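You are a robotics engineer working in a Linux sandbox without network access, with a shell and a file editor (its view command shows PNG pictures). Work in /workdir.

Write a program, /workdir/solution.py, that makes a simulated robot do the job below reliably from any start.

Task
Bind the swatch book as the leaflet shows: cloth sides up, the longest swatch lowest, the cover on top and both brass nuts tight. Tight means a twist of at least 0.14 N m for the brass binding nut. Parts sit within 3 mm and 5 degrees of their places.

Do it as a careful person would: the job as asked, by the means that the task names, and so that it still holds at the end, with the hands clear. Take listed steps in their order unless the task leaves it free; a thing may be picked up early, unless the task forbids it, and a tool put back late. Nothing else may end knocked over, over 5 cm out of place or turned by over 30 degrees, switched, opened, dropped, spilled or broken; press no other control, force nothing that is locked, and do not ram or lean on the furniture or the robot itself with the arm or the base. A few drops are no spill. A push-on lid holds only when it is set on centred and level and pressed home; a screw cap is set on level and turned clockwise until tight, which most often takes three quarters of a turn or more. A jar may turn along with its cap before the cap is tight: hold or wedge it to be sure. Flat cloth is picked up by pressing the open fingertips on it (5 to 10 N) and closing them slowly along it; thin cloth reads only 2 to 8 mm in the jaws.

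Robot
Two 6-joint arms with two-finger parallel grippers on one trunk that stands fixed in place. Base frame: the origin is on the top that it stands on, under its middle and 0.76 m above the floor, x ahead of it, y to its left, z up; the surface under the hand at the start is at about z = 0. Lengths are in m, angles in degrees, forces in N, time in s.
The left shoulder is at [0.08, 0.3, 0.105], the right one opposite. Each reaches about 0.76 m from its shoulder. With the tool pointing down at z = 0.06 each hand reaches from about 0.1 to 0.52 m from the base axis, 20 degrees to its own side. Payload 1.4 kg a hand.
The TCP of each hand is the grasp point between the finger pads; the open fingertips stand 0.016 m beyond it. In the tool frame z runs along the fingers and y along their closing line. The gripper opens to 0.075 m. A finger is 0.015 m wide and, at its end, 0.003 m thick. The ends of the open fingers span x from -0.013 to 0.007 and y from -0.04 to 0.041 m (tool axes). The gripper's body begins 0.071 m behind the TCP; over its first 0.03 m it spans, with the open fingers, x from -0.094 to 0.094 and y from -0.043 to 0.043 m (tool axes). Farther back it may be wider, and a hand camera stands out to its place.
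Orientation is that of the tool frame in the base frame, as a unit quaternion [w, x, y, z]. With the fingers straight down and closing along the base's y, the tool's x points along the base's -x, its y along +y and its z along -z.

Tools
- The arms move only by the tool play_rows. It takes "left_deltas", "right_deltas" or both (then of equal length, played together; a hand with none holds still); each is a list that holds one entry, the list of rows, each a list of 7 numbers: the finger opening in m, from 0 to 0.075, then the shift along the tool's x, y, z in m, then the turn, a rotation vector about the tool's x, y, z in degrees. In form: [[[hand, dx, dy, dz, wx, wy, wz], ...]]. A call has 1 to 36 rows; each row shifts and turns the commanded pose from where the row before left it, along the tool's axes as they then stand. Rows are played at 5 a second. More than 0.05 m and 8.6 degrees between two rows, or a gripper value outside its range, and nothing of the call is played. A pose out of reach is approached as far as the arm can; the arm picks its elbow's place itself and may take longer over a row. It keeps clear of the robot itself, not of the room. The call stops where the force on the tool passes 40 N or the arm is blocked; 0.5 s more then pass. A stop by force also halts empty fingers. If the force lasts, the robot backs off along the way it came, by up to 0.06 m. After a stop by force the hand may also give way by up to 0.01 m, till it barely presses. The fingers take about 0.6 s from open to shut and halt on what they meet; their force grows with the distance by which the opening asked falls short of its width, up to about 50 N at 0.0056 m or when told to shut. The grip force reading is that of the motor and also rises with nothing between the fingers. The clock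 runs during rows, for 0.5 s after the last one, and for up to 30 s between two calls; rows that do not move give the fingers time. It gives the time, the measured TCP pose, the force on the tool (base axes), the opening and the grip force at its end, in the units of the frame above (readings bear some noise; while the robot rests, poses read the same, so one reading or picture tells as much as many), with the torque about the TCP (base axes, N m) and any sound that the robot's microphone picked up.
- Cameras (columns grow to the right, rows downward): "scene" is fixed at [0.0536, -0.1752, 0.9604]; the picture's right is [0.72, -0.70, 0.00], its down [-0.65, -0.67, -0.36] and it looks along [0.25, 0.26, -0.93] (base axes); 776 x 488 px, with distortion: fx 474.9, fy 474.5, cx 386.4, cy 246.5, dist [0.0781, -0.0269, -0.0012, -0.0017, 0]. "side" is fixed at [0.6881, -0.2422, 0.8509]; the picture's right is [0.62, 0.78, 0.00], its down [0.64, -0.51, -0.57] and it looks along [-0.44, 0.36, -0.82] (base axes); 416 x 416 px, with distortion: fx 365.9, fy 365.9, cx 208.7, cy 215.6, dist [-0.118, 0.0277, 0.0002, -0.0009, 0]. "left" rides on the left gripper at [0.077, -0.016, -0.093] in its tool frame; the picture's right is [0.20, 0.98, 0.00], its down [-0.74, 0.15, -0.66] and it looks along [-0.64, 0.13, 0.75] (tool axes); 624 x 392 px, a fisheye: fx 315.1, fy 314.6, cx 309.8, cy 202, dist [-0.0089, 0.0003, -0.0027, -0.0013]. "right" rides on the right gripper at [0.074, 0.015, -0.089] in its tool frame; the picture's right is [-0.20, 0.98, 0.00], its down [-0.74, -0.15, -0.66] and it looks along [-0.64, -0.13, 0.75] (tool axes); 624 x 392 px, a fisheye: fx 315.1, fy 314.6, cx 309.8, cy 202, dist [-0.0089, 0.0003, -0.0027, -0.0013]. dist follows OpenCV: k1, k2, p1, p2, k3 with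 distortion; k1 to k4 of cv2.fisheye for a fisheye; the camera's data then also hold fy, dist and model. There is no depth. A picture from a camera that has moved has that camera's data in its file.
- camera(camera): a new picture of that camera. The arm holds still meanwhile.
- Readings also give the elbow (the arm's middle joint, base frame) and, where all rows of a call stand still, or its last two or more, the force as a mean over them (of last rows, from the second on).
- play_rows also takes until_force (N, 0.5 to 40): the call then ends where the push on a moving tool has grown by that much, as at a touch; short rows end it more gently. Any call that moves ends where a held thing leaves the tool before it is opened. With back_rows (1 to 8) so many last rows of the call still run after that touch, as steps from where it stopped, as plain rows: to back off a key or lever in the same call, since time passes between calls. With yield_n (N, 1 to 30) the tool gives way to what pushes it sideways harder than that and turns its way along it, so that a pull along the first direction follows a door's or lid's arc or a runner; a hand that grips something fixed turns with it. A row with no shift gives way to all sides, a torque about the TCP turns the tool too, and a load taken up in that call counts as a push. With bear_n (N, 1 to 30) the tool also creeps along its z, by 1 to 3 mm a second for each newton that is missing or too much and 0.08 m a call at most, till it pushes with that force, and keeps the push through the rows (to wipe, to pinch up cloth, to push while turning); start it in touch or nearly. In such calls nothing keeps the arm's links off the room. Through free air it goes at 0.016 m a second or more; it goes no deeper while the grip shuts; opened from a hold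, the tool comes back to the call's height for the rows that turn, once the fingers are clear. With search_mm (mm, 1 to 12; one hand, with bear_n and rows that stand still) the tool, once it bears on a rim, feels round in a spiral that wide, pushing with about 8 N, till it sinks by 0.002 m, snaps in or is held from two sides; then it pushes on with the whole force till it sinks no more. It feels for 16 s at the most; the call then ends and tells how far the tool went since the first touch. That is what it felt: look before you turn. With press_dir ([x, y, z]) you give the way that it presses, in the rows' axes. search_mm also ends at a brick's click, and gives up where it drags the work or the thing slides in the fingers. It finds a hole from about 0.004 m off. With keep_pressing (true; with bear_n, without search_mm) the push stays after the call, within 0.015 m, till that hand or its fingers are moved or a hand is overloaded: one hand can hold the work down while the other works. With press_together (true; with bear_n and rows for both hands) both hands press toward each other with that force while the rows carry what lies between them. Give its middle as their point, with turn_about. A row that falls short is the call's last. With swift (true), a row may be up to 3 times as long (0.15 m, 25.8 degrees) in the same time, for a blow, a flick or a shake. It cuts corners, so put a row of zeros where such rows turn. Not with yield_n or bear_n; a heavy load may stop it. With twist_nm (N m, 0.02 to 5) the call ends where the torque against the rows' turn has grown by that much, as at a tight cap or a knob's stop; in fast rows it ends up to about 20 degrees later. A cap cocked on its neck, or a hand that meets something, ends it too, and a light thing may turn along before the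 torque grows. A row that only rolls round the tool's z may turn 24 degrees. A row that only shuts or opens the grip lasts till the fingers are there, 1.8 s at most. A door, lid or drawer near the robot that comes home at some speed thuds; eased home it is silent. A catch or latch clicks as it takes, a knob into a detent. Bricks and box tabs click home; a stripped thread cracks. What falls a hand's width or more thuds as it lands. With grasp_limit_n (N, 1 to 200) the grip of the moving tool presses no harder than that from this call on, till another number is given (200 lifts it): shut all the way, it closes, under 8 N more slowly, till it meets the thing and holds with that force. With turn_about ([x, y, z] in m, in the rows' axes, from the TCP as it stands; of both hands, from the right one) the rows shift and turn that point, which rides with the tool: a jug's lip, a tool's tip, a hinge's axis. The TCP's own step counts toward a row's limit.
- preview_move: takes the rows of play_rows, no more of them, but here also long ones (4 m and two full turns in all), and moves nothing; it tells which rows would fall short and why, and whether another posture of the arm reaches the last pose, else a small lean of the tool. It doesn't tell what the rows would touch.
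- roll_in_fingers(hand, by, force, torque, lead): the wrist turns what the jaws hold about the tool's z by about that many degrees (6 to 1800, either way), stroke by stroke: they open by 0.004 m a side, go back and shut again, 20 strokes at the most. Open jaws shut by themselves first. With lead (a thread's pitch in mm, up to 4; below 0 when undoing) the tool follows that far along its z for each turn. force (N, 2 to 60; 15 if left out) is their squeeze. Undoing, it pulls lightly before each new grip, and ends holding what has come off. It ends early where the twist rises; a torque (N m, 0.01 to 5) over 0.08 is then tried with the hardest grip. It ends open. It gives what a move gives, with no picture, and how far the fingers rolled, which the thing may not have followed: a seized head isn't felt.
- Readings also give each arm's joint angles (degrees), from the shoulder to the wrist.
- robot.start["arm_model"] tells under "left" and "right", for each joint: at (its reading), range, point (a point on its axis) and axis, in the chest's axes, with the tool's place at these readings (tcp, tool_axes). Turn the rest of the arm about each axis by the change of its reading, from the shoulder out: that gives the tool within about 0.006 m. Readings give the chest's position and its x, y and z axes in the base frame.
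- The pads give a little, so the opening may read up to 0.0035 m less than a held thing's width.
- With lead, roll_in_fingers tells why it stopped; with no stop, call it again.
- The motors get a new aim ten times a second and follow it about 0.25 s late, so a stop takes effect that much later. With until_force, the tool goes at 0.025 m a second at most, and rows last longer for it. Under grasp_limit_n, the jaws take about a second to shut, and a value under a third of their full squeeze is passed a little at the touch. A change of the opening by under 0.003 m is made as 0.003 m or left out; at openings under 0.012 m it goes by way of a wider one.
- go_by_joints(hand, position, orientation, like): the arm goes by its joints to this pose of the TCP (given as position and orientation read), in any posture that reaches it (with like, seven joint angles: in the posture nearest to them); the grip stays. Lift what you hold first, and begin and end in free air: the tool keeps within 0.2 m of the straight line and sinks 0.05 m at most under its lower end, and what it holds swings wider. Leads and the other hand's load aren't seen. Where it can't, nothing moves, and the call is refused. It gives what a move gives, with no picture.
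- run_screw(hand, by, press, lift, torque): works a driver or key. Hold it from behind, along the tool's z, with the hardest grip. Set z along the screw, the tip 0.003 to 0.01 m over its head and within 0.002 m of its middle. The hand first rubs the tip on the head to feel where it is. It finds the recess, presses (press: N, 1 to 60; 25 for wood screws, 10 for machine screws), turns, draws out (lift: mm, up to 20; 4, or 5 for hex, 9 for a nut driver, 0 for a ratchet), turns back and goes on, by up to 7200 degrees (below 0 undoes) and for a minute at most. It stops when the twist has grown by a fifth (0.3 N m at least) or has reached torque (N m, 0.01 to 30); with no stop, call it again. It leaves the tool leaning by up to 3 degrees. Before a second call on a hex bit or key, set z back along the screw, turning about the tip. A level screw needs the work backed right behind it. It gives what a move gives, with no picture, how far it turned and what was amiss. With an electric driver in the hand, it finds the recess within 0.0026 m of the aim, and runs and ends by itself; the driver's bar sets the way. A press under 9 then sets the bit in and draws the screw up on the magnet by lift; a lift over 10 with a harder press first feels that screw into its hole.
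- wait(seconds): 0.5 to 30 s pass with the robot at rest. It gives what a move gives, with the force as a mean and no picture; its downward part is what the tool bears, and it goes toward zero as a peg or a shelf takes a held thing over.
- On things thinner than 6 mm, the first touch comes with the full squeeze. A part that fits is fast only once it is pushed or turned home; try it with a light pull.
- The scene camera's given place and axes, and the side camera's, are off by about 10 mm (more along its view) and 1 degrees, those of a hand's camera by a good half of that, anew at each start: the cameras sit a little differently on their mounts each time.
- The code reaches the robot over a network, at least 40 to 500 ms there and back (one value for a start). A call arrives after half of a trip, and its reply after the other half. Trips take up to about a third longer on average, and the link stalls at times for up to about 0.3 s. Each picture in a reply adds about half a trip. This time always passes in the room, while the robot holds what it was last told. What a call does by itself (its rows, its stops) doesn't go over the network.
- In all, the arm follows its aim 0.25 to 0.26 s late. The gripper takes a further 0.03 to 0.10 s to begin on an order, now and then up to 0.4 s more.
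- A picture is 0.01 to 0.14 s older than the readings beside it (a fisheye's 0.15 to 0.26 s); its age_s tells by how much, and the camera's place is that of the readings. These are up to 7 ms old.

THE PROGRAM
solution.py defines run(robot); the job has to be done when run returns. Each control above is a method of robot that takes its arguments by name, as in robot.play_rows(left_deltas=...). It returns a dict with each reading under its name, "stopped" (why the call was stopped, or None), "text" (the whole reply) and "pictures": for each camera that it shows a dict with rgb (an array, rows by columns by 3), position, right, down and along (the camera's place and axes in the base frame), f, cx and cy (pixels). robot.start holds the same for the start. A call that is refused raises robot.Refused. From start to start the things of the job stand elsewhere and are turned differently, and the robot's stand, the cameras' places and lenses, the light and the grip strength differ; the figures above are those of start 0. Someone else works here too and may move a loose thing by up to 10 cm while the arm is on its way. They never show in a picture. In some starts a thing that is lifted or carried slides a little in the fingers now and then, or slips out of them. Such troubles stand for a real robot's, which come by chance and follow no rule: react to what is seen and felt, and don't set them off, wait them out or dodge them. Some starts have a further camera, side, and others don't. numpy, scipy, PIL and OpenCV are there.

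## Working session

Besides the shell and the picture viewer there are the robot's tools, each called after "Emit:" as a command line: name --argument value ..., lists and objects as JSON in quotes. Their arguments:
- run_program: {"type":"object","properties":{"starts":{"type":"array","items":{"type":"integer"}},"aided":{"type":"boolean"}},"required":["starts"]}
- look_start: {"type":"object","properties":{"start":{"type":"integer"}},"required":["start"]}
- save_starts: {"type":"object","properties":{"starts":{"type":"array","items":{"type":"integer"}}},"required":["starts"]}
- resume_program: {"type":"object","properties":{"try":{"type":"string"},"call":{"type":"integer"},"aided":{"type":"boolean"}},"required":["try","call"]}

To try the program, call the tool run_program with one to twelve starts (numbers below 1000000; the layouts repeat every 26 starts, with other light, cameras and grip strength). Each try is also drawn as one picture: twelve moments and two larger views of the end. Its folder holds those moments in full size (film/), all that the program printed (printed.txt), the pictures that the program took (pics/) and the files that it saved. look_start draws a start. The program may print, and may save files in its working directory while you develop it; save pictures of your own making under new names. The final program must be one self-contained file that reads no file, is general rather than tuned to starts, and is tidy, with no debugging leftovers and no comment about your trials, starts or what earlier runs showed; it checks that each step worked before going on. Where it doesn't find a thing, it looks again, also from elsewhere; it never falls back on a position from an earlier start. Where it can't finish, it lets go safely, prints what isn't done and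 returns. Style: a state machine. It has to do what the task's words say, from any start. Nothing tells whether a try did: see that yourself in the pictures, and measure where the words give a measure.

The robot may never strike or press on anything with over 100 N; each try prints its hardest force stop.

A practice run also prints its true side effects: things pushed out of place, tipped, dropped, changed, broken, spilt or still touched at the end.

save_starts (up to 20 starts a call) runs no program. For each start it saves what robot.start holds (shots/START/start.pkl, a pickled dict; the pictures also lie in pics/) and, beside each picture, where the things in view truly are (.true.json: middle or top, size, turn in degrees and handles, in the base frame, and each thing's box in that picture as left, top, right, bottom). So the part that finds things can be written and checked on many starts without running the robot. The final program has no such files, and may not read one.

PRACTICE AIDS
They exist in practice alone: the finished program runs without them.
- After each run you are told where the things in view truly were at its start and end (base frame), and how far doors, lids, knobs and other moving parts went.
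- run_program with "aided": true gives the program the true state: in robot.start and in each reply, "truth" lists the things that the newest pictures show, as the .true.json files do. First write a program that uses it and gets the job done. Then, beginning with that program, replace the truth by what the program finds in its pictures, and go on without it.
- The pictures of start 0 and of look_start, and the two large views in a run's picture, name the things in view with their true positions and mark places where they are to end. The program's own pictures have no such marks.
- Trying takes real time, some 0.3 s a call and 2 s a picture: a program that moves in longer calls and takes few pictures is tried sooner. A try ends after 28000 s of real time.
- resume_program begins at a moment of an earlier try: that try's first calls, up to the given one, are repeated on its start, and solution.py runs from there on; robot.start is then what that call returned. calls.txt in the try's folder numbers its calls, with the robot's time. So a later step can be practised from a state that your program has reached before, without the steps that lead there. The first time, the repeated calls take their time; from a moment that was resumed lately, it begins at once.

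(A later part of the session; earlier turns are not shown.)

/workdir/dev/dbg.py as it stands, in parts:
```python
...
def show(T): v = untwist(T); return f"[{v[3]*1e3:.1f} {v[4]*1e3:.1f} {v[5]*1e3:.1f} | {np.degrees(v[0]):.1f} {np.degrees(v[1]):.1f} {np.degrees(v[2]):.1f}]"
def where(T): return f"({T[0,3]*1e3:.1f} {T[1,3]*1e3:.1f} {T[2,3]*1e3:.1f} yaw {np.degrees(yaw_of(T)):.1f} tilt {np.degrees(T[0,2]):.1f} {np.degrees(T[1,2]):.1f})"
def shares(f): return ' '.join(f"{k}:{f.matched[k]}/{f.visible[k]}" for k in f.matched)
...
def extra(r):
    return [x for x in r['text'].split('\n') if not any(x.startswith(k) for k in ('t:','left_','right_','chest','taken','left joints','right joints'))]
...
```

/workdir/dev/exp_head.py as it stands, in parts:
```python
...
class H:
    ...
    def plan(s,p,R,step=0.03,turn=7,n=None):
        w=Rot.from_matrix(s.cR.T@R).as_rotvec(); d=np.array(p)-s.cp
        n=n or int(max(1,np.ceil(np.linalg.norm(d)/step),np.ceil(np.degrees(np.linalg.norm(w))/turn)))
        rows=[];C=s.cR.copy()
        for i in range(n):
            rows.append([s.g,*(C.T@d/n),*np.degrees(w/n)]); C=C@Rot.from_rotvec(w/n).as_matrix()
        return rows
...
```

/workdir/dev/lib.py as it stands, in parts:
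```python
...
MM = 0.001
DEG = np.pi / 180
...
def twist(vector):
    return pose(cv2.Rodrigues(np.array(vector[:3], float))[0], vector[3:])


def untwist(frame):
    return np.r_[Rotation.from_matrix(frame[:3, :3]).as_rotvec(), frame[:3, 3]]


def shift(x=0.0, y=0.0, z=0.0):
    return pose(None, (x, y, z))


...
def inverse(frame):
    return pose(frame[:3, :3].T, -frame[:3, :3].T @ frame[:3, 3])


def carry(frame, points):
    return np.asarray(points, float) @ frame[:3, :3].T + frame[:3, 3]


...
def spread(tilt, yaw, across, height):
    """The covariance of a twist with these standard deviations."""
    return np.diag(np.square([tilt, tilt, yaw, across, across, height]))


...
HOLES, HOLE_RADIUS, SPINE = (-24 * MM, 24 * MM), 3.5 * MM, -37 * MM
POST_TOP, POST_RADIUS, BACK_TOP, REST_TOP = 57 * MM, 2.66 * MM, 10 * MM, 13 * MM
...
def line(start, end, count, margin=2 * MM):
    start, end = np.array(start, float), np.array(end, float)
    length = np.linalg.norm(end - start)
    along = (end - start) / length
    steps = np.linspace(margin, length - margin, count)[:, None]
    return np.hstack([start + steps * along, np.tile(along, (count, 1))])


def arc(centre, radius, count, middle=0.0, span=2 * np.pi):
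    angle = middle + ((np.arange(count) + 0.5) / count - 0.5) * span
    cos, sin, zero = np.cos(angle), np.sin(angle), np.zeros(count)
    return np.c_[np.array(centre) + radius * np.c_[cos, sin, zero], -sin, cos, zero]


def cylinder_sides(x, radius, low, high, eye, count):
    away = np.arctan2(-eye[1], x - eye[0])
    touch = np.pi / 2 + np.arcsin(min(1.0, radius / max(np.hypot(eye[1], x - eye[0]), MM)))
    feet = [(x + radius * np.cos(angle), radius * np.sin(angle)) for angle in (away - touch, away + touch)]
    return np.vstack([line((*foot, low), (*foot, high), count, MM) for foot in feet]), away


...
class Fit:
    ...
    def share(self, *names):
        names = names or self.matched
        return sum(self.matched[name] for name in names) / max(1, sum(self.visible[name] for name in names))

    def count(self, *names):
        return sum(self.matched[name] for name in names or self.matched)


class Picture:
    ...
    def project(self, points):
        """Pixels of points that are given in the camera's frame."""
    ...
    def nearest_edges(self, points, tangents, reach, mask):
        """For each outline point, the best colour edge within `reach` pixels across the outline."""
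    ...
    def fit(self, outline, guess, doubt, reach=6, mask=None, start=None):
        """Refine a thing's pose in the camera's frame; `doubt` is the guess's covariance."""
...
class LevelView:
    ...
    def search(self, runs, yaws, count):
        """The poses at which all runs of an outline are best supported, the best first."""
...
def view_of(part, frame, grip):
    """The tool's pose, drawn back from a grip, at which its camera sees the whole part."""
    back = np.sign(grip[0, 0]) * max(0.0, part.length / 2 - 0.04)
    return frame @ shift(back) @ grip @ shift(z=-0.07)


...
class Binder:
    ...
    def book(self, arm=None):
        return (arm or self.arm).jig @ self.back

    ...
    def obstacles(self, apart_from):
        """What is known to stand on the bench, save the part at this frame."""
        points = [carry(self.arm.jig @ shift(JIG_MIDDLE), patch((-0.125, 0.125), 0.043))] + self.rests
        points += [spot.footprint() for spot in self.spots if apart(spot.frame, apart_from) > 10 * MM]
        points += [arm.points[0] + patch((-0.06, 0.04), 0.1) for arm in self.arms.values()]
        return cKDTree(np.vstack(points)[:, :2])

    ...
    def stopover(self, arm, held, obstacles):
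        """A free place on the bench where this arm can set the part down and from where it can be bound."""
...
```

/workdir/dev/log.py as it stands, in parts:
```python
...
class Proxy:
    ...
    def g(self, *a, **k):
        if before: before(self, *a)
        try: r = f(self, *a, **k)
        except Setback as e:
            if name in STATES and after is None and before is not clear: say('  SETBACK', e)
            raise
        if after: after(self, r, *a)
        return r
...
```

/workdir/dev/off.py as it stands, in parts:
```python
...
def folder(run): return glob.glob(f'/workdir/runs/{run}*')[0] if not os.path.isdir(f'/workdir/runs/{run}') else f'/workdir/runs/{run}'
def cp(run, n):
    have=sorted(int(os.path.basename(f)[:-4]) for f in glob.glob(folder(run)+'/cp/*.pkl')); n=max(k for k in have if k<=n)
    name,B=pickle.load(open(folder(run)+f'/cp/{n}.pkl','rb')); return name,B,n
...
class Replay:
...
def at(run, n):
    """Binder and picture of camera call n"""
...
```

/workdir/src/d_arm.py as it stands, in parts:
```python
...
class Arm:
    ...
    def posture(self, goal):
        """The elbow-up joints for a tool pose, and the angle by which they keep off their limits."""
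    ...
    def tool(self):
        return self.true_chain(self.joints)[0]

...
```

```bash
cd /workdir; cat > /tmp/t.py <<'E'
exec(open('/workdir/dev/off.py').read())
ims=[]
def crop(p,T,outline,k=7,r=9):
    for post in (0,1):
        c=p.project(carry(T,(HOLES[post],0,POST_TOP-3*MM))); 
        M=np.array([[k,0,-k*c[0]+80],[0,k,-k*c[1]+80]])
        im=cv2.warpAffine(p.data['rgb'][...,::-1],M,(160,160),flags=cv2.INTER_CUBIC)
        im=(255*(im/255.)**.7).astype(np.uint8)
        X=np.vstack(list(outline(inverse(T)[:3,3]).values()))[:,:3]
        for u in p.project(carry(T,X)): cv2.circle(im,tuple(int(v) for v in (M@np.r_[u,1]).round()),1,(0,255,0),-1)
        ims.append(im)
for run in ('012_start0','012_start25','012_start4','012_start1','012_start2','012_start18'):
    R=Replay(run); L=open(folder(run)+'/log.txt').read()
    import re
    end=int(re.search(r'#(\d+) grasp',L)[1])
    for n in [x[0] for x in R.R if x[1]=='camera' and x[0]<end]:
        B,p=at(run,n)
        if p.data.get('model')!='fisheye': continue
        _,B2,_=cp(run,end); a=B2.arms[B.arm.side]
        if not a.jig_sights: continue
        a.joints=B.arm.joints; eye=a.tool@a.mount; g=inverse(eye)@a.jig
        if np.linalg.norm(g[:3,3])>.27: continue
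        f=p.fit(jig_outline,g,spread(DEG,DEG,4*MM,3*MM),6)
        if f.count()<150: continue
        e=inverse(f.in_camera)[:3,3]; o=partial(posts_outline,BACK_TOP,(0,1))
        h=p.fit(o,f.in_camera,spread(.01*DEG,DEG,2*MM,.02*MM),3)
        print(run,n,a.side,e*1e3,shares(h),show(inverse(f.in_camera)@h.in_camera))
        if len(ims)<30 and n%2: crop(p,f.in_camera,o)
B,p=at('012_start0',33); _,B2,_=cp('012_start0',33); T=inverse(B2.arm.tool@B2.arm.mount)@B2.book(); crop(p,T,partial(posts_outline,BACK_TOP,(0,1)))
while len(ims)%8: ims.append(ims[0]*0)
cv2.imwrite('v/a.png',np.vstack([np.hstack(ims[i:i+8]) for i in range(0,len(ims),8)]))
E
python3 /tmp/t.py
```

```text
012_start0 3 left [-75.99  -0.52 199.95] post 0:28/32 post 1:32/32 [-0.3 0.2 -0.0 | -0.0 -0.0 -0.1]
012_start0 5 left [-41.19 -27.92 197.75] post 0:29/32 post 1:31/32 [-0.1 -0.1 0.0 | 0.0 0.0 0.1]
012_start0 7 left [-62.97  -5.6  195.88] post 0:22/32 post 1:28/32 [-0.4 0.2 -0.0 | -0.0 -0.0 -0.1]
012_start25 3 left [-67.85   9.72 209.42] post 0:27/32 post 1:30/32 [-0.6 0.3 -0.0 | -0.0 0.0 -0.3]
012_start25 5 left [-49.52 -26.88 207.45] post 0:30/32 post 1:29/32 [-0.1 -0.1 -0.0 | -0.0 -0.0 0.0]
012_start25 7 left [-71.05  -2.77 205.35] post 0:22/32 post 1:29/32 [-0.4 0.2 -0.0 | -0.0 0.0 -0.0]
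012_start25 24 right [-65.17  21.79 211.01] post 0:28/32 post 1:30/32 [-0.3 0.4 0.0 | -0.0 0.0 -0.2]
012_start4 3 left [-75.15  -9.1  197.58] post 0:20/32 post 1:30/32 [-0.3 0.3 -0.0 | -0.0 0.0 -0.1]
012_start4 5 left [-41.87 -27.58 197.08] post 0:30/32 post 1:30/32 [-0.0 -0.0 0.0 | -0.0 0.0 0.2]
012_start4 7 left [-64.04  -4.29 196.2 ] post 0:17/32 post 1:25/32 [-0.5 0.3 -0.0 | -0.0 0.0 -0.0]
012_start4 22 right [162.61 -85.43 195.47] post 0:32/32 post 1:26/32 [-0.8 0.4 0.0 | -0.0 -0.0 -0.1]
012_start1 3 left [-68.21 -16.78 212.93] post 0:26/32 post 1:30/32 [-0.3 0.1 -0.0 | -0.0 -0.0 0.0]
012_start1 5 left [-36.63 -29.27 207.94] post 0:30/32 post 1:31/32 [0.2 -0.2 -0.0 | -0.0 -0.0 0.4]
012_start1 7 left [-66.48 -10.94 207.66] post 0:27/32 post 1:32/32 [-0.3 0.2 -0.0 | -0.0 0.0 -0.1]
012_start2 3 left [-71.34 -13.5  209.97] post 0:25/32 post 1:29/32 [-0.6 0.1 -0.0 | -0.0 -0.0 0.0]
012_start2 5 left [-47.6  -32.89 206.52] post 0:30/32 post 1:31/32 [-0.2 -0.2 -0.0 | -0.0 -0.0 0.4]
012_start2 7 left [-68.    -4.23 204.44] post 0:16/32 post 1:28/32 [-0.4 0.4 -0.0 | -0.0 0.0 -0.1]
012_start18 3 left [-96.6  -10.46 199.38] post 0:28/32 post 1:32/32 [-0.1 0.1 0.0 | 0.0 -0.0 0.0]
012_start18 5 left [-35.75 -20.15 198.09] post 0:29/32 post 1:32/32 [-0.0 -0.2 0.0 | 0.0 0.0 0.2]
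012_start18 7 left [-53.82  -8.32 196.4 ] post 0:27/32 post 1:28/32 [0.1 0.1 -0.0 | 0.0 0.0 0.2]
```

View /workdir/v/a.png

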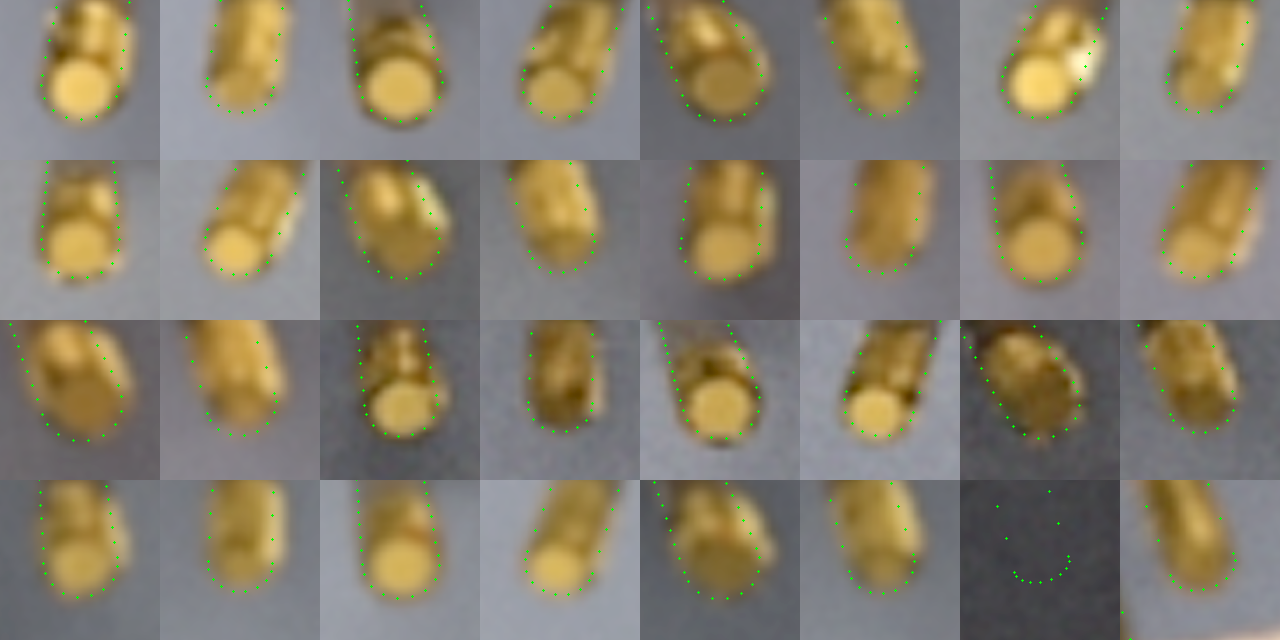

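```bash
cd /workdir; cat > /tmp/t.py <<'E'
exec(open('/workdir/dev/off.py').read())
import re
D=[]
for run in ('012_start0','012_start25','012_start4','012_start1','012_start2','012_start18'):
    R=Replay(run); L=open(folder(run)+'/log.txt').read()
    end=int(re.search(r'#(\d+) grasp',L)[1])
    for n in [x[0] for x in R.R if x[1]=='camera' and x[0]<end]:
        B,p=at(run,n)
        if p.data.get('model')!='fisheye': continue
        _,B2,_=cp(run,end); a=B2.arms[B.arm.side]
        if not a.jig_sights: continue
        a.joints=B.arm.joints; eye=a.tool@a.mount; g=inverse(eye)@a.jig
        if np.linalg.norm(g[:3,3])>.36: continue
        f=p.fit(jig_outline,g,spread(DEG,DEG,4*MM,3*MM),6)
        if f.count()>150: D.append((p,f.in_camera))
    print(run,{k:a.jig_sights for k,a in B2.arms.items()})
def model(r,z,span):
    def o(eye):
        runs={}
        for i in (0,1):
            sides,away=cylinder_sides(HOLES[i],POST_RADIUS,BACK_TOP,POST_TOP-2.5*MM,eye,12)
            runs[f'p{i}']=np.vstack([sides,arc((HOLES[i],0,POST_TOP-z),r,8,away,span)])
        return runs
    return o
for r,z,span in ((2.66,2.3,3.14),(2.1,0,2.4),(2.1,.5,2.4),(2.1,1,2.4),(2.3,1,2.4),(2.0,.3,2.4),(2.3,1.5,2.4),(1.8,0,2.4)):
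    E=[]
    for p,T in D:
        h=p.fit(model(r*MM,z*MM,span),T,spread(.01*DEG,DEG,2*MM,.02*MM),3); e=inverse(T)[:3,3]
        d=untwist(inverse(T)@h.in_camera)[3:5]*1e3; t=-e[:2]/(e[2]-POST_TOP); E.append((*d,*t,h.share()))
    E=np.array(E); u=E[:,2:4]/np.linalg.norm(E[:,2:4],axis=1)[:,None]
    M=np.vstack([np.c_[np.ones(len(E)),0*E[:,0],E[:,2],u[:,0]],np.c_[0*E[:,0],np.ones(len(E)),E[:,3],u[:,1]]]); c=np.linalg.lstsq(M,E[:,:2].T.ravel(),rcond=None)[0]
    print(r,z,len(E),'x0 y0 per-tan const',c,'std',E[:,:2].std(0),'share',E[:,4].mean().round(3))
name,B,n=cp('012_start4',46); a=B.arms['left']; V=view_of(B.part,B.plan.frame,B.plan.grip); print(where(V),np.degrees(a.posture(V)[0]),a.points*1e3)
R=Replay('012_start4'); 
for n,name,args,r in R.R:
    if name!='camera' and 'body' in r['text']: print(n,r['left_position'],r['left_joint angles'],r['left_elbow'],extra(r))
E
python3 /tmp/t.py | cut -c1-250
```

```text
012_start0 {'left': 3, 'right': 3}
012_start25 {'left': 3, 'right': 3}
012_start4 {'left': 3, 'right': 3}
012_start1 {'left': 3, 'right': 0}
012_start2 {'left': 3, 'right': 0}
012_start18 {'left': 3, 'right': 0}
2.66 2.3 30 x0 y0 per-tan const [ 0.19  0.16  0.53 -0.73] std [0.43 0.22] share 0.902
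2.1 0 30 x0 y0 per-tan const [ 0.16  0.12 -1.52  0.01] std [1.19 0.3 ] share 0.881
2.1 0.5 30 x0 y0 per-tan const [ 0.16  0.13 -1.03 -0.06] std [0.9  0.22] share 0.892
2.1 1 30 x0 y0 per-tan const [ 0.15  0.13 -0.57 -0.1 ] std [0.62 0.17] share 0.908
2.3 1 30 x0 y0 per-tan const [ 0.17  0.13 -0.55 -0.34] std [0.79 0.2 ] share 0.908
2.0 0.3 30 x0 y0 per-tan const [ 0.14  0.12 -1.23  0.08] std [0.93 0.23] share 0.895
2.3 1.5 30 x0 y0 per-tan const [ 0.16  0.14 -0.12 -0.33] std [0.52 0.17] share 0.915
1.8 0 30 x0 y0 per-tan const [ 0.14  0.12 -1.49  0.32] std [0.92 0.23] share 0.881
(162.3 362.7 96.0 yaw 97.2 tilt 0.0 0.0) [ -9.51 -37.   135.21  83.14  90.75 -96.19] [[ 60.  299.9  64.2]
 [ 80.  299.7 105.1]
 [192.4 299.  344. ]
 [444.3 297.3 356.8]
 [482.6 297.1 282.2]
 [442.5 297.1 247.5]]
48 [0.1638, 0.3654, 0.1041] [-10.1, -36.8, 0.0, 134.3, 83.1, 90.8, -94.6] [-0.076, 0.2759, 0.316] ["left hand out of reach, approached as far as the arm can: row 16 (row 16: the arm would meet the robot's body; short by 0.004 m and 2.0 degrees)"]
52 [0.1647, 0.3643, 0.1022] [-9.6, -35.8, 0.0, 134.4, 83.2, 90.7, -95.7] [-0.0731, 0.2769, 0.3191] ["left hand out of reach, approached as far as the arm can: row 2 (row 2: the arm would meet the robot's body; short by 0.004 m and 2.0 degrees)"]
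56 [0.1645, 0.3636, 0.1015] [-8.8, -35.4, 0.0, 134.4, 83.2, 91.0, -95.7] [-0.0711, 0.2802, 0.3201] ["left hand out of reach, approached as far as the arm can: row 1 (row 1: the arm would meet the robot's body; short by 0.003 m and 1.0 degrees)"]
62 [0.1656, 0.3645, 0.0984] [-9.8, -34.2, 0.0, 134.6, 82.9, 90.7, -97.4] [-0.0669, 0.2778, 0.323] ["left hand out of reach, approached as far as the arm can: row 1 (row 1: the arm would meet the robot's body; short by 0.018 m and 1.0 degrees)"]
68 [0.1655, 0.3646, 0.0978] [-9.8, -33.8, 0.0, 134.6, 83.0, 90.7, -97.2] [-0.065, 0.2779, 0.325] ["left hand out of reach, approached as far as the arm can: row 1 (row 1: the arm would meet the robot's body; short by 0.018 m and 1.0 degrees)"]
```

```bash
cd /workdir; cat > dev/t8.py <<'E'
exec(open('/workdir/dev/off.py').read())
import re
from scipy.optimize import least_squares
D=[]
for run in ('012_start0','012_start25','012_start4','012_start1','012_start2','012_start18'):
    R=Replay(run); L=open(folder(run)+'/log.txt').read()
    end=int(re.search(r'#(\d+) grasp',L)[1])
    for n in [x[0] for x in R.R if x[1]=='camera' and x[0]<end]:
        B,p=at(run,n)
        if p.data.get('model')!='fisheye': continue
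        _,B2,_=cp(run,end); a=B2.arms[B.arm.side]
        if not a.jig_sights: continue
        a.joints=B.arm.joints; eye=a.tool@a.mount; g=inverse(eye)@a.jig
        if np.linalg.norm(g[:3,3])>.36: continue
        f=p.fit(jig_outline,g,spread(DEG,DEG,4*MM,3*MM),6)
        if f.count()>150: D.append([p,f.in_camera]); print(run,a.side,inverse(f.in_camera)[:3,3]*1e3,end='; ') if a.side=='right' else 0
def model(q,eye,choice=None):
    E=q[:9].reshape(3,3)*MM; middle=np.array([q[9]*MM,0,0]); out=[]; ch=[]; lab=[]
    for axis,count in ((0,16),(1,40)):
        for sign in (1,-1):
            o=sign*(eye-middle)[axis]; C=(E[1],E[2],E[2]*(1,1,0))
            k=int(np.argmax([(e[axis]-o)/(eye[2]-e[2]) for e in C])) if choice is None else choice[len(ch)]; ch.append(k)
            for j,edge in ((3,E[0]),(k,C[k])):
                ends=np.tile(edge,(2,1)); ends[:,axis]*=sign; ends[0,1-axis]*=-1; out.append(line(*(ends+middle),count,4*MM)); lab+=[axis*4+j]*count
    for i in (0,1):
        s,away=cylinder_sides(HOLES[i],q[10]*MM,11*MM,POST_TOP-3*MM,eye,12); out+=[s,arc((HOLES[i],0,POST_TOP),q[11]*MM,8,away,2.4)]; lab+=[8]*24+[9]*8
    return np.vstack(out),ch,np.array(lab)
q=np.array([91.2,29.55,10.4,103.2,39.9,10,105.1,42.9,5.5,53.3,2.66,2.1])
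for d in D: d[1]=d[1]@shift(z=-1.4*MM)
for it in range(4):
    C=[]
    for p,T in D:
        e=inverse(T)[:3,3]; X,ch,lab=model(q,e); ed,ac,met,vis,st=p.nearest_edges(carry(T,X[:,:3]),X[:,3:]@T[:3,:3].T,2,p.clear); C.append((e,ch,ed,ac,met&(st>3),lab))
    def res(v):
        out=[]
        for i,((p,T),(e,ch,ed,ac,met,lab)) in enumerate(zip(D,C)):
            X=model(v[:12],e,ch)[0]; out.append((np.sum((p.project(carry(T@twist(v[12+6*i:18+6*i]*1e-3),X[:,:3]))-ed)*ac,1))[met])
        return np.concatenate(out+[[(v[8]-5)*20]])
    n=[c[4].sum() for c in C]; S=np.zeros((sum(n)+1,12+6*len(D)),bool); S[:,:12]=1; o=np.r_[0,np.cumsum(n)]
    for i in range(len(D)): S[o[i]:o[i+1],12+6*i:18+6*i]=1
    r=least_squares(res,np.r_[q,np.zeros(6*len(D))],jac_sparsity=S,loss='cauchy',f_scale=.3,diff_step=None,max_nfev=25); q=r.x[:12]
    for i,d in enumerate(D): d[1]=d[1]@twist(r.x[12+6*i:18+6*i]*1e-3)
    lab=np.concatenate([c[5][c[4]] for c in C]); print('\n',q,np.median(abs(r.fun)),{int(k):(int((lab==k).sum()),round(float(np.median(abs(r.fun[:-1][lab==k]))),2)) for k in set(lab)})
E
time python3 dev/t8.py 2>&1 | cut -c1-600
```

```text
012_start0 right [178.77   1.59 219.45]; 012_start0 right [185.08  60.87 213.53]; 012_start0 right [173.34 -86.59 213.83]; 012_start25 right [-65.17  21.79 211.01]; 012_start25 right [190.85 -22.09 204.63]; 012_start25 right [194.46  61.68 208.34]; 012_start4 right [183.17   0.23 199.23]; 012_start4 right [182.4   57.42 193.34]; 012_start4 right [162.61 -85.43 195.47]; 
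 [ 91.15  29.59  10.14 103.23  39.95  10.08 104.97  42.97   5.83  53.29   2.68   2.06] 0.14055229796885127 {0: (326, 0.16), 1: (44, 0.6), 2: (263, 0.47), 3: (773, 0.1), 4: (40, 0.06), 5: (1880, 0.12), 6: (195, 0.21), 7: (2196, 0.1), 8: (1432, 0.24), 9: (480, 0.35)}

 [ 91.15  29.59  10.16 103.22  39.95  10.09 104.93  42.98   5.81  53.27   2.69   2.05] 0.13945762923546035 {0: (324, 0.16), 1: (44, 0.63), 2: (264, 0.47), 3: (771, 0.09), 5: (1921, 0.12), 6: (195, 0.21), 7: (2198, 0.1), 8: (1430, 0.25), 9: (480, 0.33)}

 [ 91.15  29.59  10.16 103.21  39.95  10.1  104.92  42.98   5.8   53.25   2.69   2.04] 0.1385543617695343 {0: (323, 0.17), 1: (44, 0.65), 2: (264, 0.47), 3: (773, 0.1), 5: (1921, 0.12), 6: (195, 0.23), 7: (2199, 0.1), 8: (1434, 0.24), 9: (480, 0.32)}

 [ 91.15  29.59  10.17 103.2   39.95  10.13 104.92  42.98   5.8   53.24   2.69   2.04] 0.13899550530256666 {0: (323, 0.17), 1: (44, 0.64), 2: (264, 0.46), 3: (772, 0.1), 5: (1921, 0.12), 6: (195, 0.21), 7: (2199, 0.1), 8: (1433, 0.24), 9: (480, 0.33)}
real	0m35.219s
user	0m34.952s
sys	0m0.392s
```

```bash
cd /workdir; tail -22 runs/012_start2/log.txt | cut -c1-230 | sed 's/TRUE(441 -12 7 yaw 2 tilt 0)//'; cat > /tmp/t.py <<'E'
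exec(open('/workdir/dev/off.py').read())
R=Replay('012_start2')
for n,name,args,r in R.R:
    if n>=302 and name!='camera': print(n,r['t'],np.array(r['left_position'])*1e3,r['left_joint angles'],r['left_wrist_force'])
name,B,n=cp('012_start2',305); print(name,n); a=B.arm
pl=B.stopover(a,B.held,B.obstacles(shift(-1))); print(where(pl)); G=shift(z=.075)@pl@inverse(B.held); print(where(G),np.degrees(a.posture(G)[0]))
E
python3 /tmp/t.py; ls runs/012_start2/film | tail -4
```

```text
    settled [-5.6 5.9 -2.5 | 1.7 -1.0 14.6] trim [ 0.39  1.5   1.46  0.38 -1.5   1.5 ]
  SETBACK it is not in the fingers as it should be
 409.1 #302 recover [9] left
 411.2 #303 set_down [9] left
  SETBACK it is not in the fingers as it should be
 411.2 #304 recover [9] left
 412.6 #305 set_down [9] left
    held [mid 0: 14.0 -1.2 23.7 | 0.6 39.2 -0.2] at [-17.8 -18.1 49.9 | 7.1 19.7 165.8] rim:15/19 bore:14/20 sides:0/0 op 19.6  TRUE(255 263 81 yaw -25 tilt 13)
    ! 307 play_rows {} stops so far: 1, the hardest at 45 N / stopped in row 18 (left hand): the force on the tool passed its limit at 45 N (the readings are from after the stop); the commanded pose is now the measured one
  SETBACK the left arm was stopped on its way: stopped in row 18 (left hand): the force on the tool passed its limit at 45 N (the readings are from after the stop); the commanded pose is now the measured one
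 417.2 #307 recover [9] left
    ! 308 play_rows {} stops so far: 1, the hardest at 45 N
 419.0 #308 set_down [9] left
    held [mid 0: 13.7 -0.8 22.4 | -0.1 39.6 -0.1] at [-11.7 3.5 54.5 | -15.3 22.6 93.2] rim:18/18 bore:20/20 sides:0/0 op 19.6  TRUE(276 253 88 yaw -97 tilt 23)
    ! 310 play_rows {} stops so far: 1, the hardest at 45 N
  SETBACK the left arm was stopped on its way: None
 422.0 #310 recover [9] left
    ! 311 play_rows {} stops so far: 1, the hardest at 45 N
 423.6 #311 set_down [9] left
  SETBACK it is not in the fingers as it should be
 423.6 #312 give_up [9] left
END 423.6 312
303 411.2 [257.3 257.4  85.9] [32.1, 1.8, 0.0, 117.3, 86.4, 127.1, 116.0] [-0.1, 0.1, -1.7]
305 412.6 [254.2 256.5  84.2] [32.0, 1.9, 0.0, 117.4, 86.7, 126.1, 116.3] [-0.7, 0.2, -0.5]
307 417.2 [264.9 252.3  66.1] [17.3, -16.7, 0.0, 131.6, 51.1, 100.8, 21.0] [-0.6, 1.2, 6.0]
308 419.0 [275.2 248.3  97.9] [17.4, -17.2, 0.0, 124.8, 56.4, 100.8, 22.0] [-0.2, 0.1, -1.5]
310 422.0 [390.5 219.1  78.9] [17.2, -11.6, 0.0, 134.3, 13.9, 101.8, 18.1] [-0.6, -0.3, 2.1]
311 423.6 [388.4 219.9 106.4] [17.3, -13.7, 0.0, 129.2, 21.4, 102.0, 18.1] [0.5, 0.5, -1.9]
set_down 305
(360.0 220.0 14.0 yaw 0.0 tilt 0.0 0.0)
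(366.9 220.6 72.1 yaw -179.3 tilt 38.3 -0.5) [ 16.84 -13.83 135.38  14.56 101.96  17.6 ]
08_240s.png
09_283s.png
10_353s.png
11_424s.png
```

View /workdir/runs/012_start2/film.png

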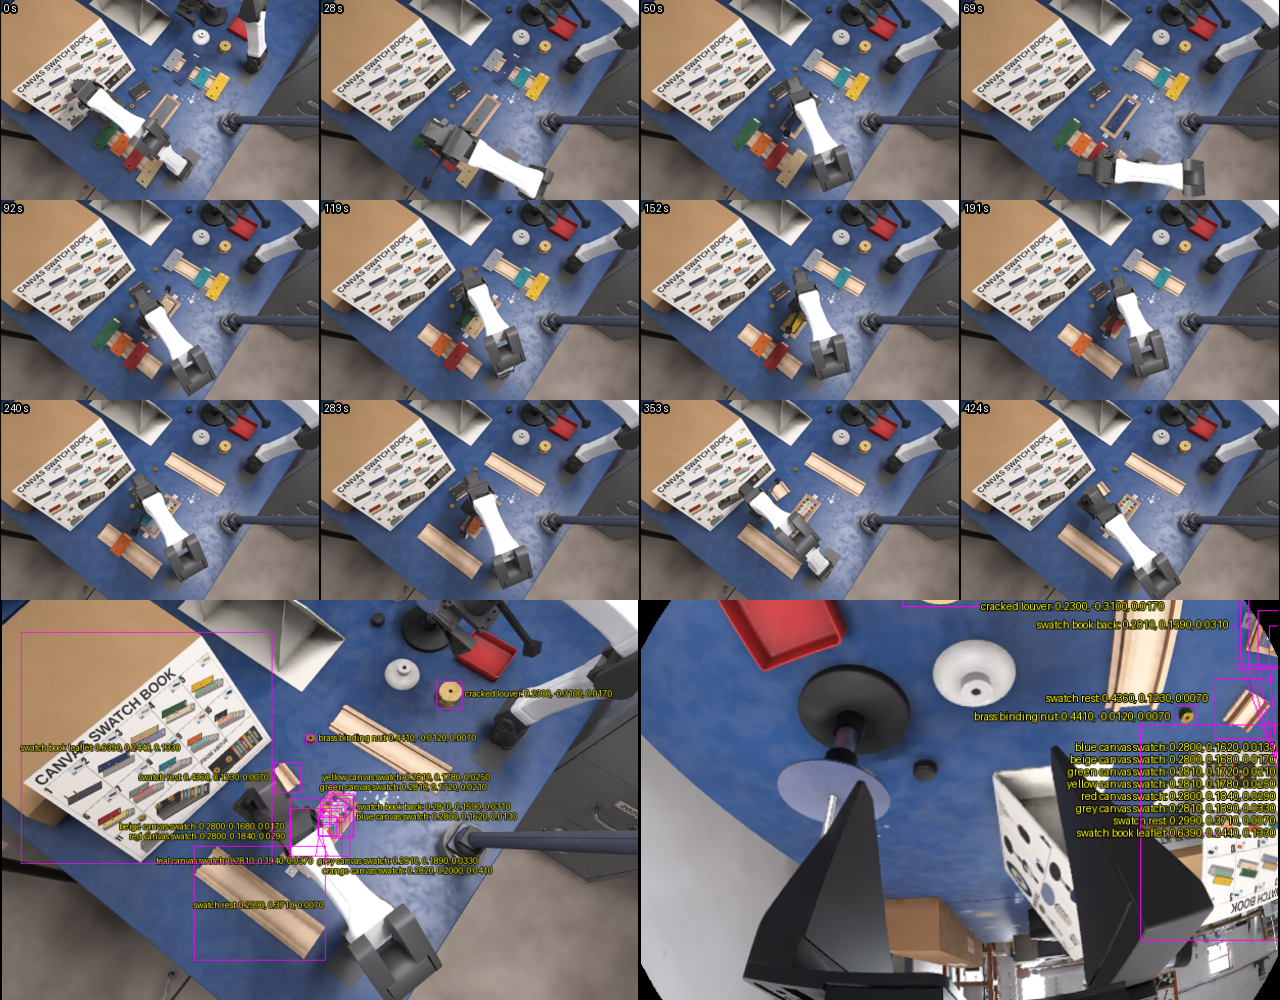

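```bash
cd /workdir; cat build.sh; wc -l src/*.py dev/*.py; cat src/a_head.py
```

```text
#!/bin/bash
cd /workdir; cat src/*.py > dev/lib.py; cat dev/lib.py "$@" > solution.py; python3 -m py_compile solution.py && wc -l solution.py
   202 src/a_head.py
   140 src/b_picture.py
   151 src/c_find.py
   276 src/d_arm.py
   111 src/e_parts.py
   517 src/f_binder.py
    55 dev/base.py
    16 dev/cal1.py
    32 dev/cal2.py
    59 dev/cal3.py
    21 dev/cover.py
    19 dev/dbg.py
     5 dev/ed.py
    55 dev/exp_1.py
    56 dev/exp_2.py
    28 dev/exp_3.py
    65 dev/exp_4.py
    36 dev/exp_head.py
    53 dev/fing.py
    62 dev/fit0.py
    11 dev/fr.py
    26 dev/geo.py
     2 dev/lenient.py
  1397 dev/lib.py
    88 dev/log.py
     9 dev/mont.py
    18 dev/mount.py
    59 dev/off.py
    25 dev/plan0.py
    29 dev/plan1.py
    20 dev/reach.py
    24 dev/sv.py
    16 dev/t1.py
    34 dev/t2.py
    34 dev/t3.py
    11 dev/t3b.py
    16 dev/t4.py
    11 dev/t5.py
    11 dev/t5b.py
    15 dev/t6.py
    31 dev/t7.py
    43 dev/t8.py
  3889 total
"""Bind the canvas swatch book: swatches, longest first, then the cover and the two nuts."""
from dataclasses import dataclass
from functools import partial
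from itertools import chain, islice, product

import cv2
import numpy as np
from scipy.spatial import cKDTree
from scipy.spatial.transform import Rotation

MM = 0.001
DEG = np.pi / 180


# --------------------------------------------------------------------------------------------
# Poses are 4 x 4 matrices. A twist is a rotation vector followed by a shift.
# --------------------------------------------------------------------------------------------

def pose(axes=None, origin=(0, 0, 0)):
    result = np.eye(4)
    if axes is not None:
        result[:3, :3] = axes
    result[:3, 3] = origin
    return result


def twist(vector):
    return pose(cv2.Rodrigues(np.array(vector[:3], float))[0], vector[3:])


def untwist(frame):
    return np.r_[Rotation.from_matrix(frame[:3, :3]).as_rotvec(), frame[:3, 3]]


def shift(x=0.0, y=0.0, z=0.0):
    return pose(None, (x, y, z))


def turn(x=0.0, y=0.0, z=0.0):
    return twist((x, y, z, 0, 0, 0))


def inverse(frame):
    return pose(frame[:3, :3].T, -frame[:3, :3].T @ frame[:3, 3])


def carry(frame, points):
    return np.asarray(points, float) @ frame[:3, :3].T + frame[:3, 3]


def flat(x, y, z, yaw):
    return shift(x, y, z) @ turn(z=yaw)


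def yaw_of(frame):
    return np.arctan2(frame[1, 0], frame[0, 0])


def tilt_of(frame):
    return np.arccos(np.clip(frame[2, 2], -1, 1))


def levelled(frame, z):
    return flat(frame[0, 3], frame[1, 3], z, yaw_of(frame))


def apart(one, other):
    return np.linalg.norm((one - other)[:2, 3])


def wrapped(angle):
    return (angle + np.pi) % (2 * np.pi) - np.pi


def adjoint(frame):
    """The matrix that takes a twist from the frame's own axes to its parent's."""
    axes, origin = frame[:3, :3], frame[:3, 3]
    return np.block([[axes, np.zeros((3, 3))], [np.cross(origin, axes.T).T, axes]])


def spread(tilt, yaw, across, height):
    """The covariance of a twist with these standard deviations."""
    return np.diag(np.square([tilt, tilt, yaw, across, across, height]))


def blend(start, end, share):
    step = untwist(inverse(start) @ end)
    return start @ twist(step * share)


# --------------------------------------------------------------------------------------------
# The kit. A plate's frame lies in its top face, midway between its holes, with x to its free
# end. The jig's frame lies on the table, midway between its posts, with x along the book.
# --------------------------------------------------------------------------------------------

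LENGTHS = [length * MM for length in (175, 164, 153, 142, 131, 120, 109, 98, 87)]
WIDTH, THICKNESS, LABEL = 55 * MM, 4 * MM, 9.5 * MM
HOLES, HOLE_RADIUS, SPINE = (-24 * MM, 24 * MM), 3.5 * MM, -37 * MM
POST_TOP, POST_RADIUS, BACK_TOP, REST_TOP = 57 * MM, 2.66 * MM, 10 * MM, 13 * MM
NUT_RADIUS, NUT_HEIGHT, NUT_BORE, THREAD_PITCH = 10.45 * MM, 14 * MM, 2.9 * MM, 1 * MM
JIG_MIDDLE = 53.3 * MM
BENCH = (0.0, 0.62), (-0.38, 0.64)
LEAFLET_FOOT, LEAFLET_LEAN = 0.52, 0.5

FINGER_EDGES = np.array([[4.23, 0.25, 17.18], [-7.57, -0.34, 14.56], [-55.45, 2.44, -39.83],
                         [5.78, 2.55, 16.25], [5.87, 7.42, -11.16], [6.0, 21.48, -45.13]]) * MM
FINGERTIP, WIDE_OPEN, TRAVEL = 16 * MM, 75 * MM, 100 * MM
HAND = np.array(list(product((-0.094, 0.094), (-0.043, 0.043), (-0.071, -0.12))))
DOWNWARD = pose(np.diag([-1.0, 1.0, -1.0]))
ROUGHLY = spread(3 * DEG, 3 * DEG, 0.02, 0.015)


# --------------------------------------------------------------------------------------------
# Outlines: what a camera at `eye` sees of a thing, as named runs of points with tangents.
# --------------------------------------------------------------------------------------------

def line(start, end, count, margin=2 * MM):
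    start, end = np.array(start, float), np.array(end, float)
    length = np.linalg.norm(end - start)
    along = (end - start) / length
    steps = np.linspace(margin, length - margin, count)[:, None]
    return np.hstack([start + steps * along, np.tile(along, (count, 1))])


def arc(centre, radius, count, middle=0.0, span=2 * np.pi):
    angle = middle + ((np.arange(count) + 0.5) / count - 0.5) * span
    cos, sin, zero = np.cos(angle), np.sin(angle), np.zeros(count)
    return np.c_[np.array(centre) + radius * np.c_[cos, sin, zero], -sin, cos, zero]


def cylinder_sides(x, radius, low, high, eye, count):
    away = np.arctan2(-eye[1], x - eye[0])
    touch = np.pi / 2 + np.arcsin(min(1.0, radius / max(np.hypot(eye[1], x - eye[0]), MM)))
    feet = [(x + radius * np.cos(angle), radius * np.sin(angle)) for angle in (away - touch, away + touch)]
    return np.vstack([line((*foot, low), (*foot, high), count, MM) for foot in feet]), away


def plate_outline(length, eye, with_end=True):
    end, half = SPINE + length, WIDTH / 2
    count = round(length / (3.5 * MM))
    runs = {"spine": line((SPINE, half, 0), (SPINE, -half, 0), 18),
            "near": line((SPINE, -half, 0), (end, -half, 0), count),
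            "far": line((end, half, 0), (SPINE, half, 0), count),
            "hole 0": arc((HOLES[0], 0, 0), HOLE_RADIUS, 20),
            "hole 1": arc((HOLES[1], 0, 0), HOLE_RADIUS, 20)}
    if with_end:
        runs["end"] = line((end, -half, 0), (end, half, 0), 14)
    return runs


def jig_outline(eye):
    inner, rails, board = np.array([[91.2, 29.55, 9.0], [103.2, 39.9, 8.6], [105.1, 42.9, 4.7]]) * MM
    middle = np.array([JIG_MIDDLE, 0, 0])
    runs = {"inner": [], "outer": []}
    for axis, count in ((0, 16), (1, 40)):
        for sign in (1, -1):
            out = sign * (eye - middle)[axis]
            outermost = max((rails, board, board * (1, 1, 0)),
                            key=lambda edge: (edge[axis] - out) / (eye[2] - edge[2]))
            for name, edge in (("inner", inner), ("outer", outermost)):
                ends = np.tile(edge, (2, 1))
                ends[:, axis] *= sign
                ends[0, 1 - axis] *= -1
                runs[name].append(line(*(ends + middle), count, 4 * MM))
    return {name: np.vstack(parts) for name, parts in runs.items()}


def posts_outline(stack_top, indices, eye):
    runs = {}
    for index in indices:
        sides, away = cylinder_sides(HOLES[index], POST_RADIUS, stack_top, POST_TOP - 1.5 * MM, eye, 12)
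        tip = arc((HOLES[index], 0, POST_TOP - 2.3 * MM), POST_RADIUS, 8, away, np.pi)
        runs[f"post {index}"] = np.vstack([sides, tip])
    return runs


def nut_outline(eye):
    """The nut's frame lies in its top face."""
    sides, away = cylinder_sides(0, NUT_RADIUS, -NUT_HEIGHT, 0, eye, 5)
    return {"rim": arc((0, 0, 0), NUT_RADIUS, 48), "bore": arc((0, 0, 0), NUT_BORE, 20), "sides": sides}


def finger_outline(opening, eye):
    corner = FINGER_EDGES + (0, opening / 2, 0)
    run = np.vstack([line(corner[0], corner[1], 6, 1.5 * MM), line(corner[1], corner[2], 20, 3 * MM),
                     line(corner[3], corner[4], 12, 1.5 * MM), line(corner[4], corner[5], 20, 3 * MM),
                     line(corner[0], corner[3], 2, 0.5 * MM)])
    return {"one": run, "other": run * (1, -1, 1, 1, -1, 1)}


def box_edges(x_range, y_range, z_range):
    """Points along the top and bottom rims of a box."""
    corners = [(x_range[0], y_range[0]), (x_range[1], y_range[0]), (x_range[1], y_range[1]), (x_range[0], y_range[1])]
    return np.vstack([line((*corners[i - 1], z), (*corners[i], z), 12, 0)[:, :3] for i in range(4) for z in z_range])


def patch(x_range, half_width):
    """Points that cover a level rectangle."""
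    xs, ys = (np.linspace(low, high, int((high - low) / (8 * MM)) + 2) for low, high in (x_range, (-half_width, half_width)))
    return np.array([(x, y, 0) for x in xs for y in ys])
```

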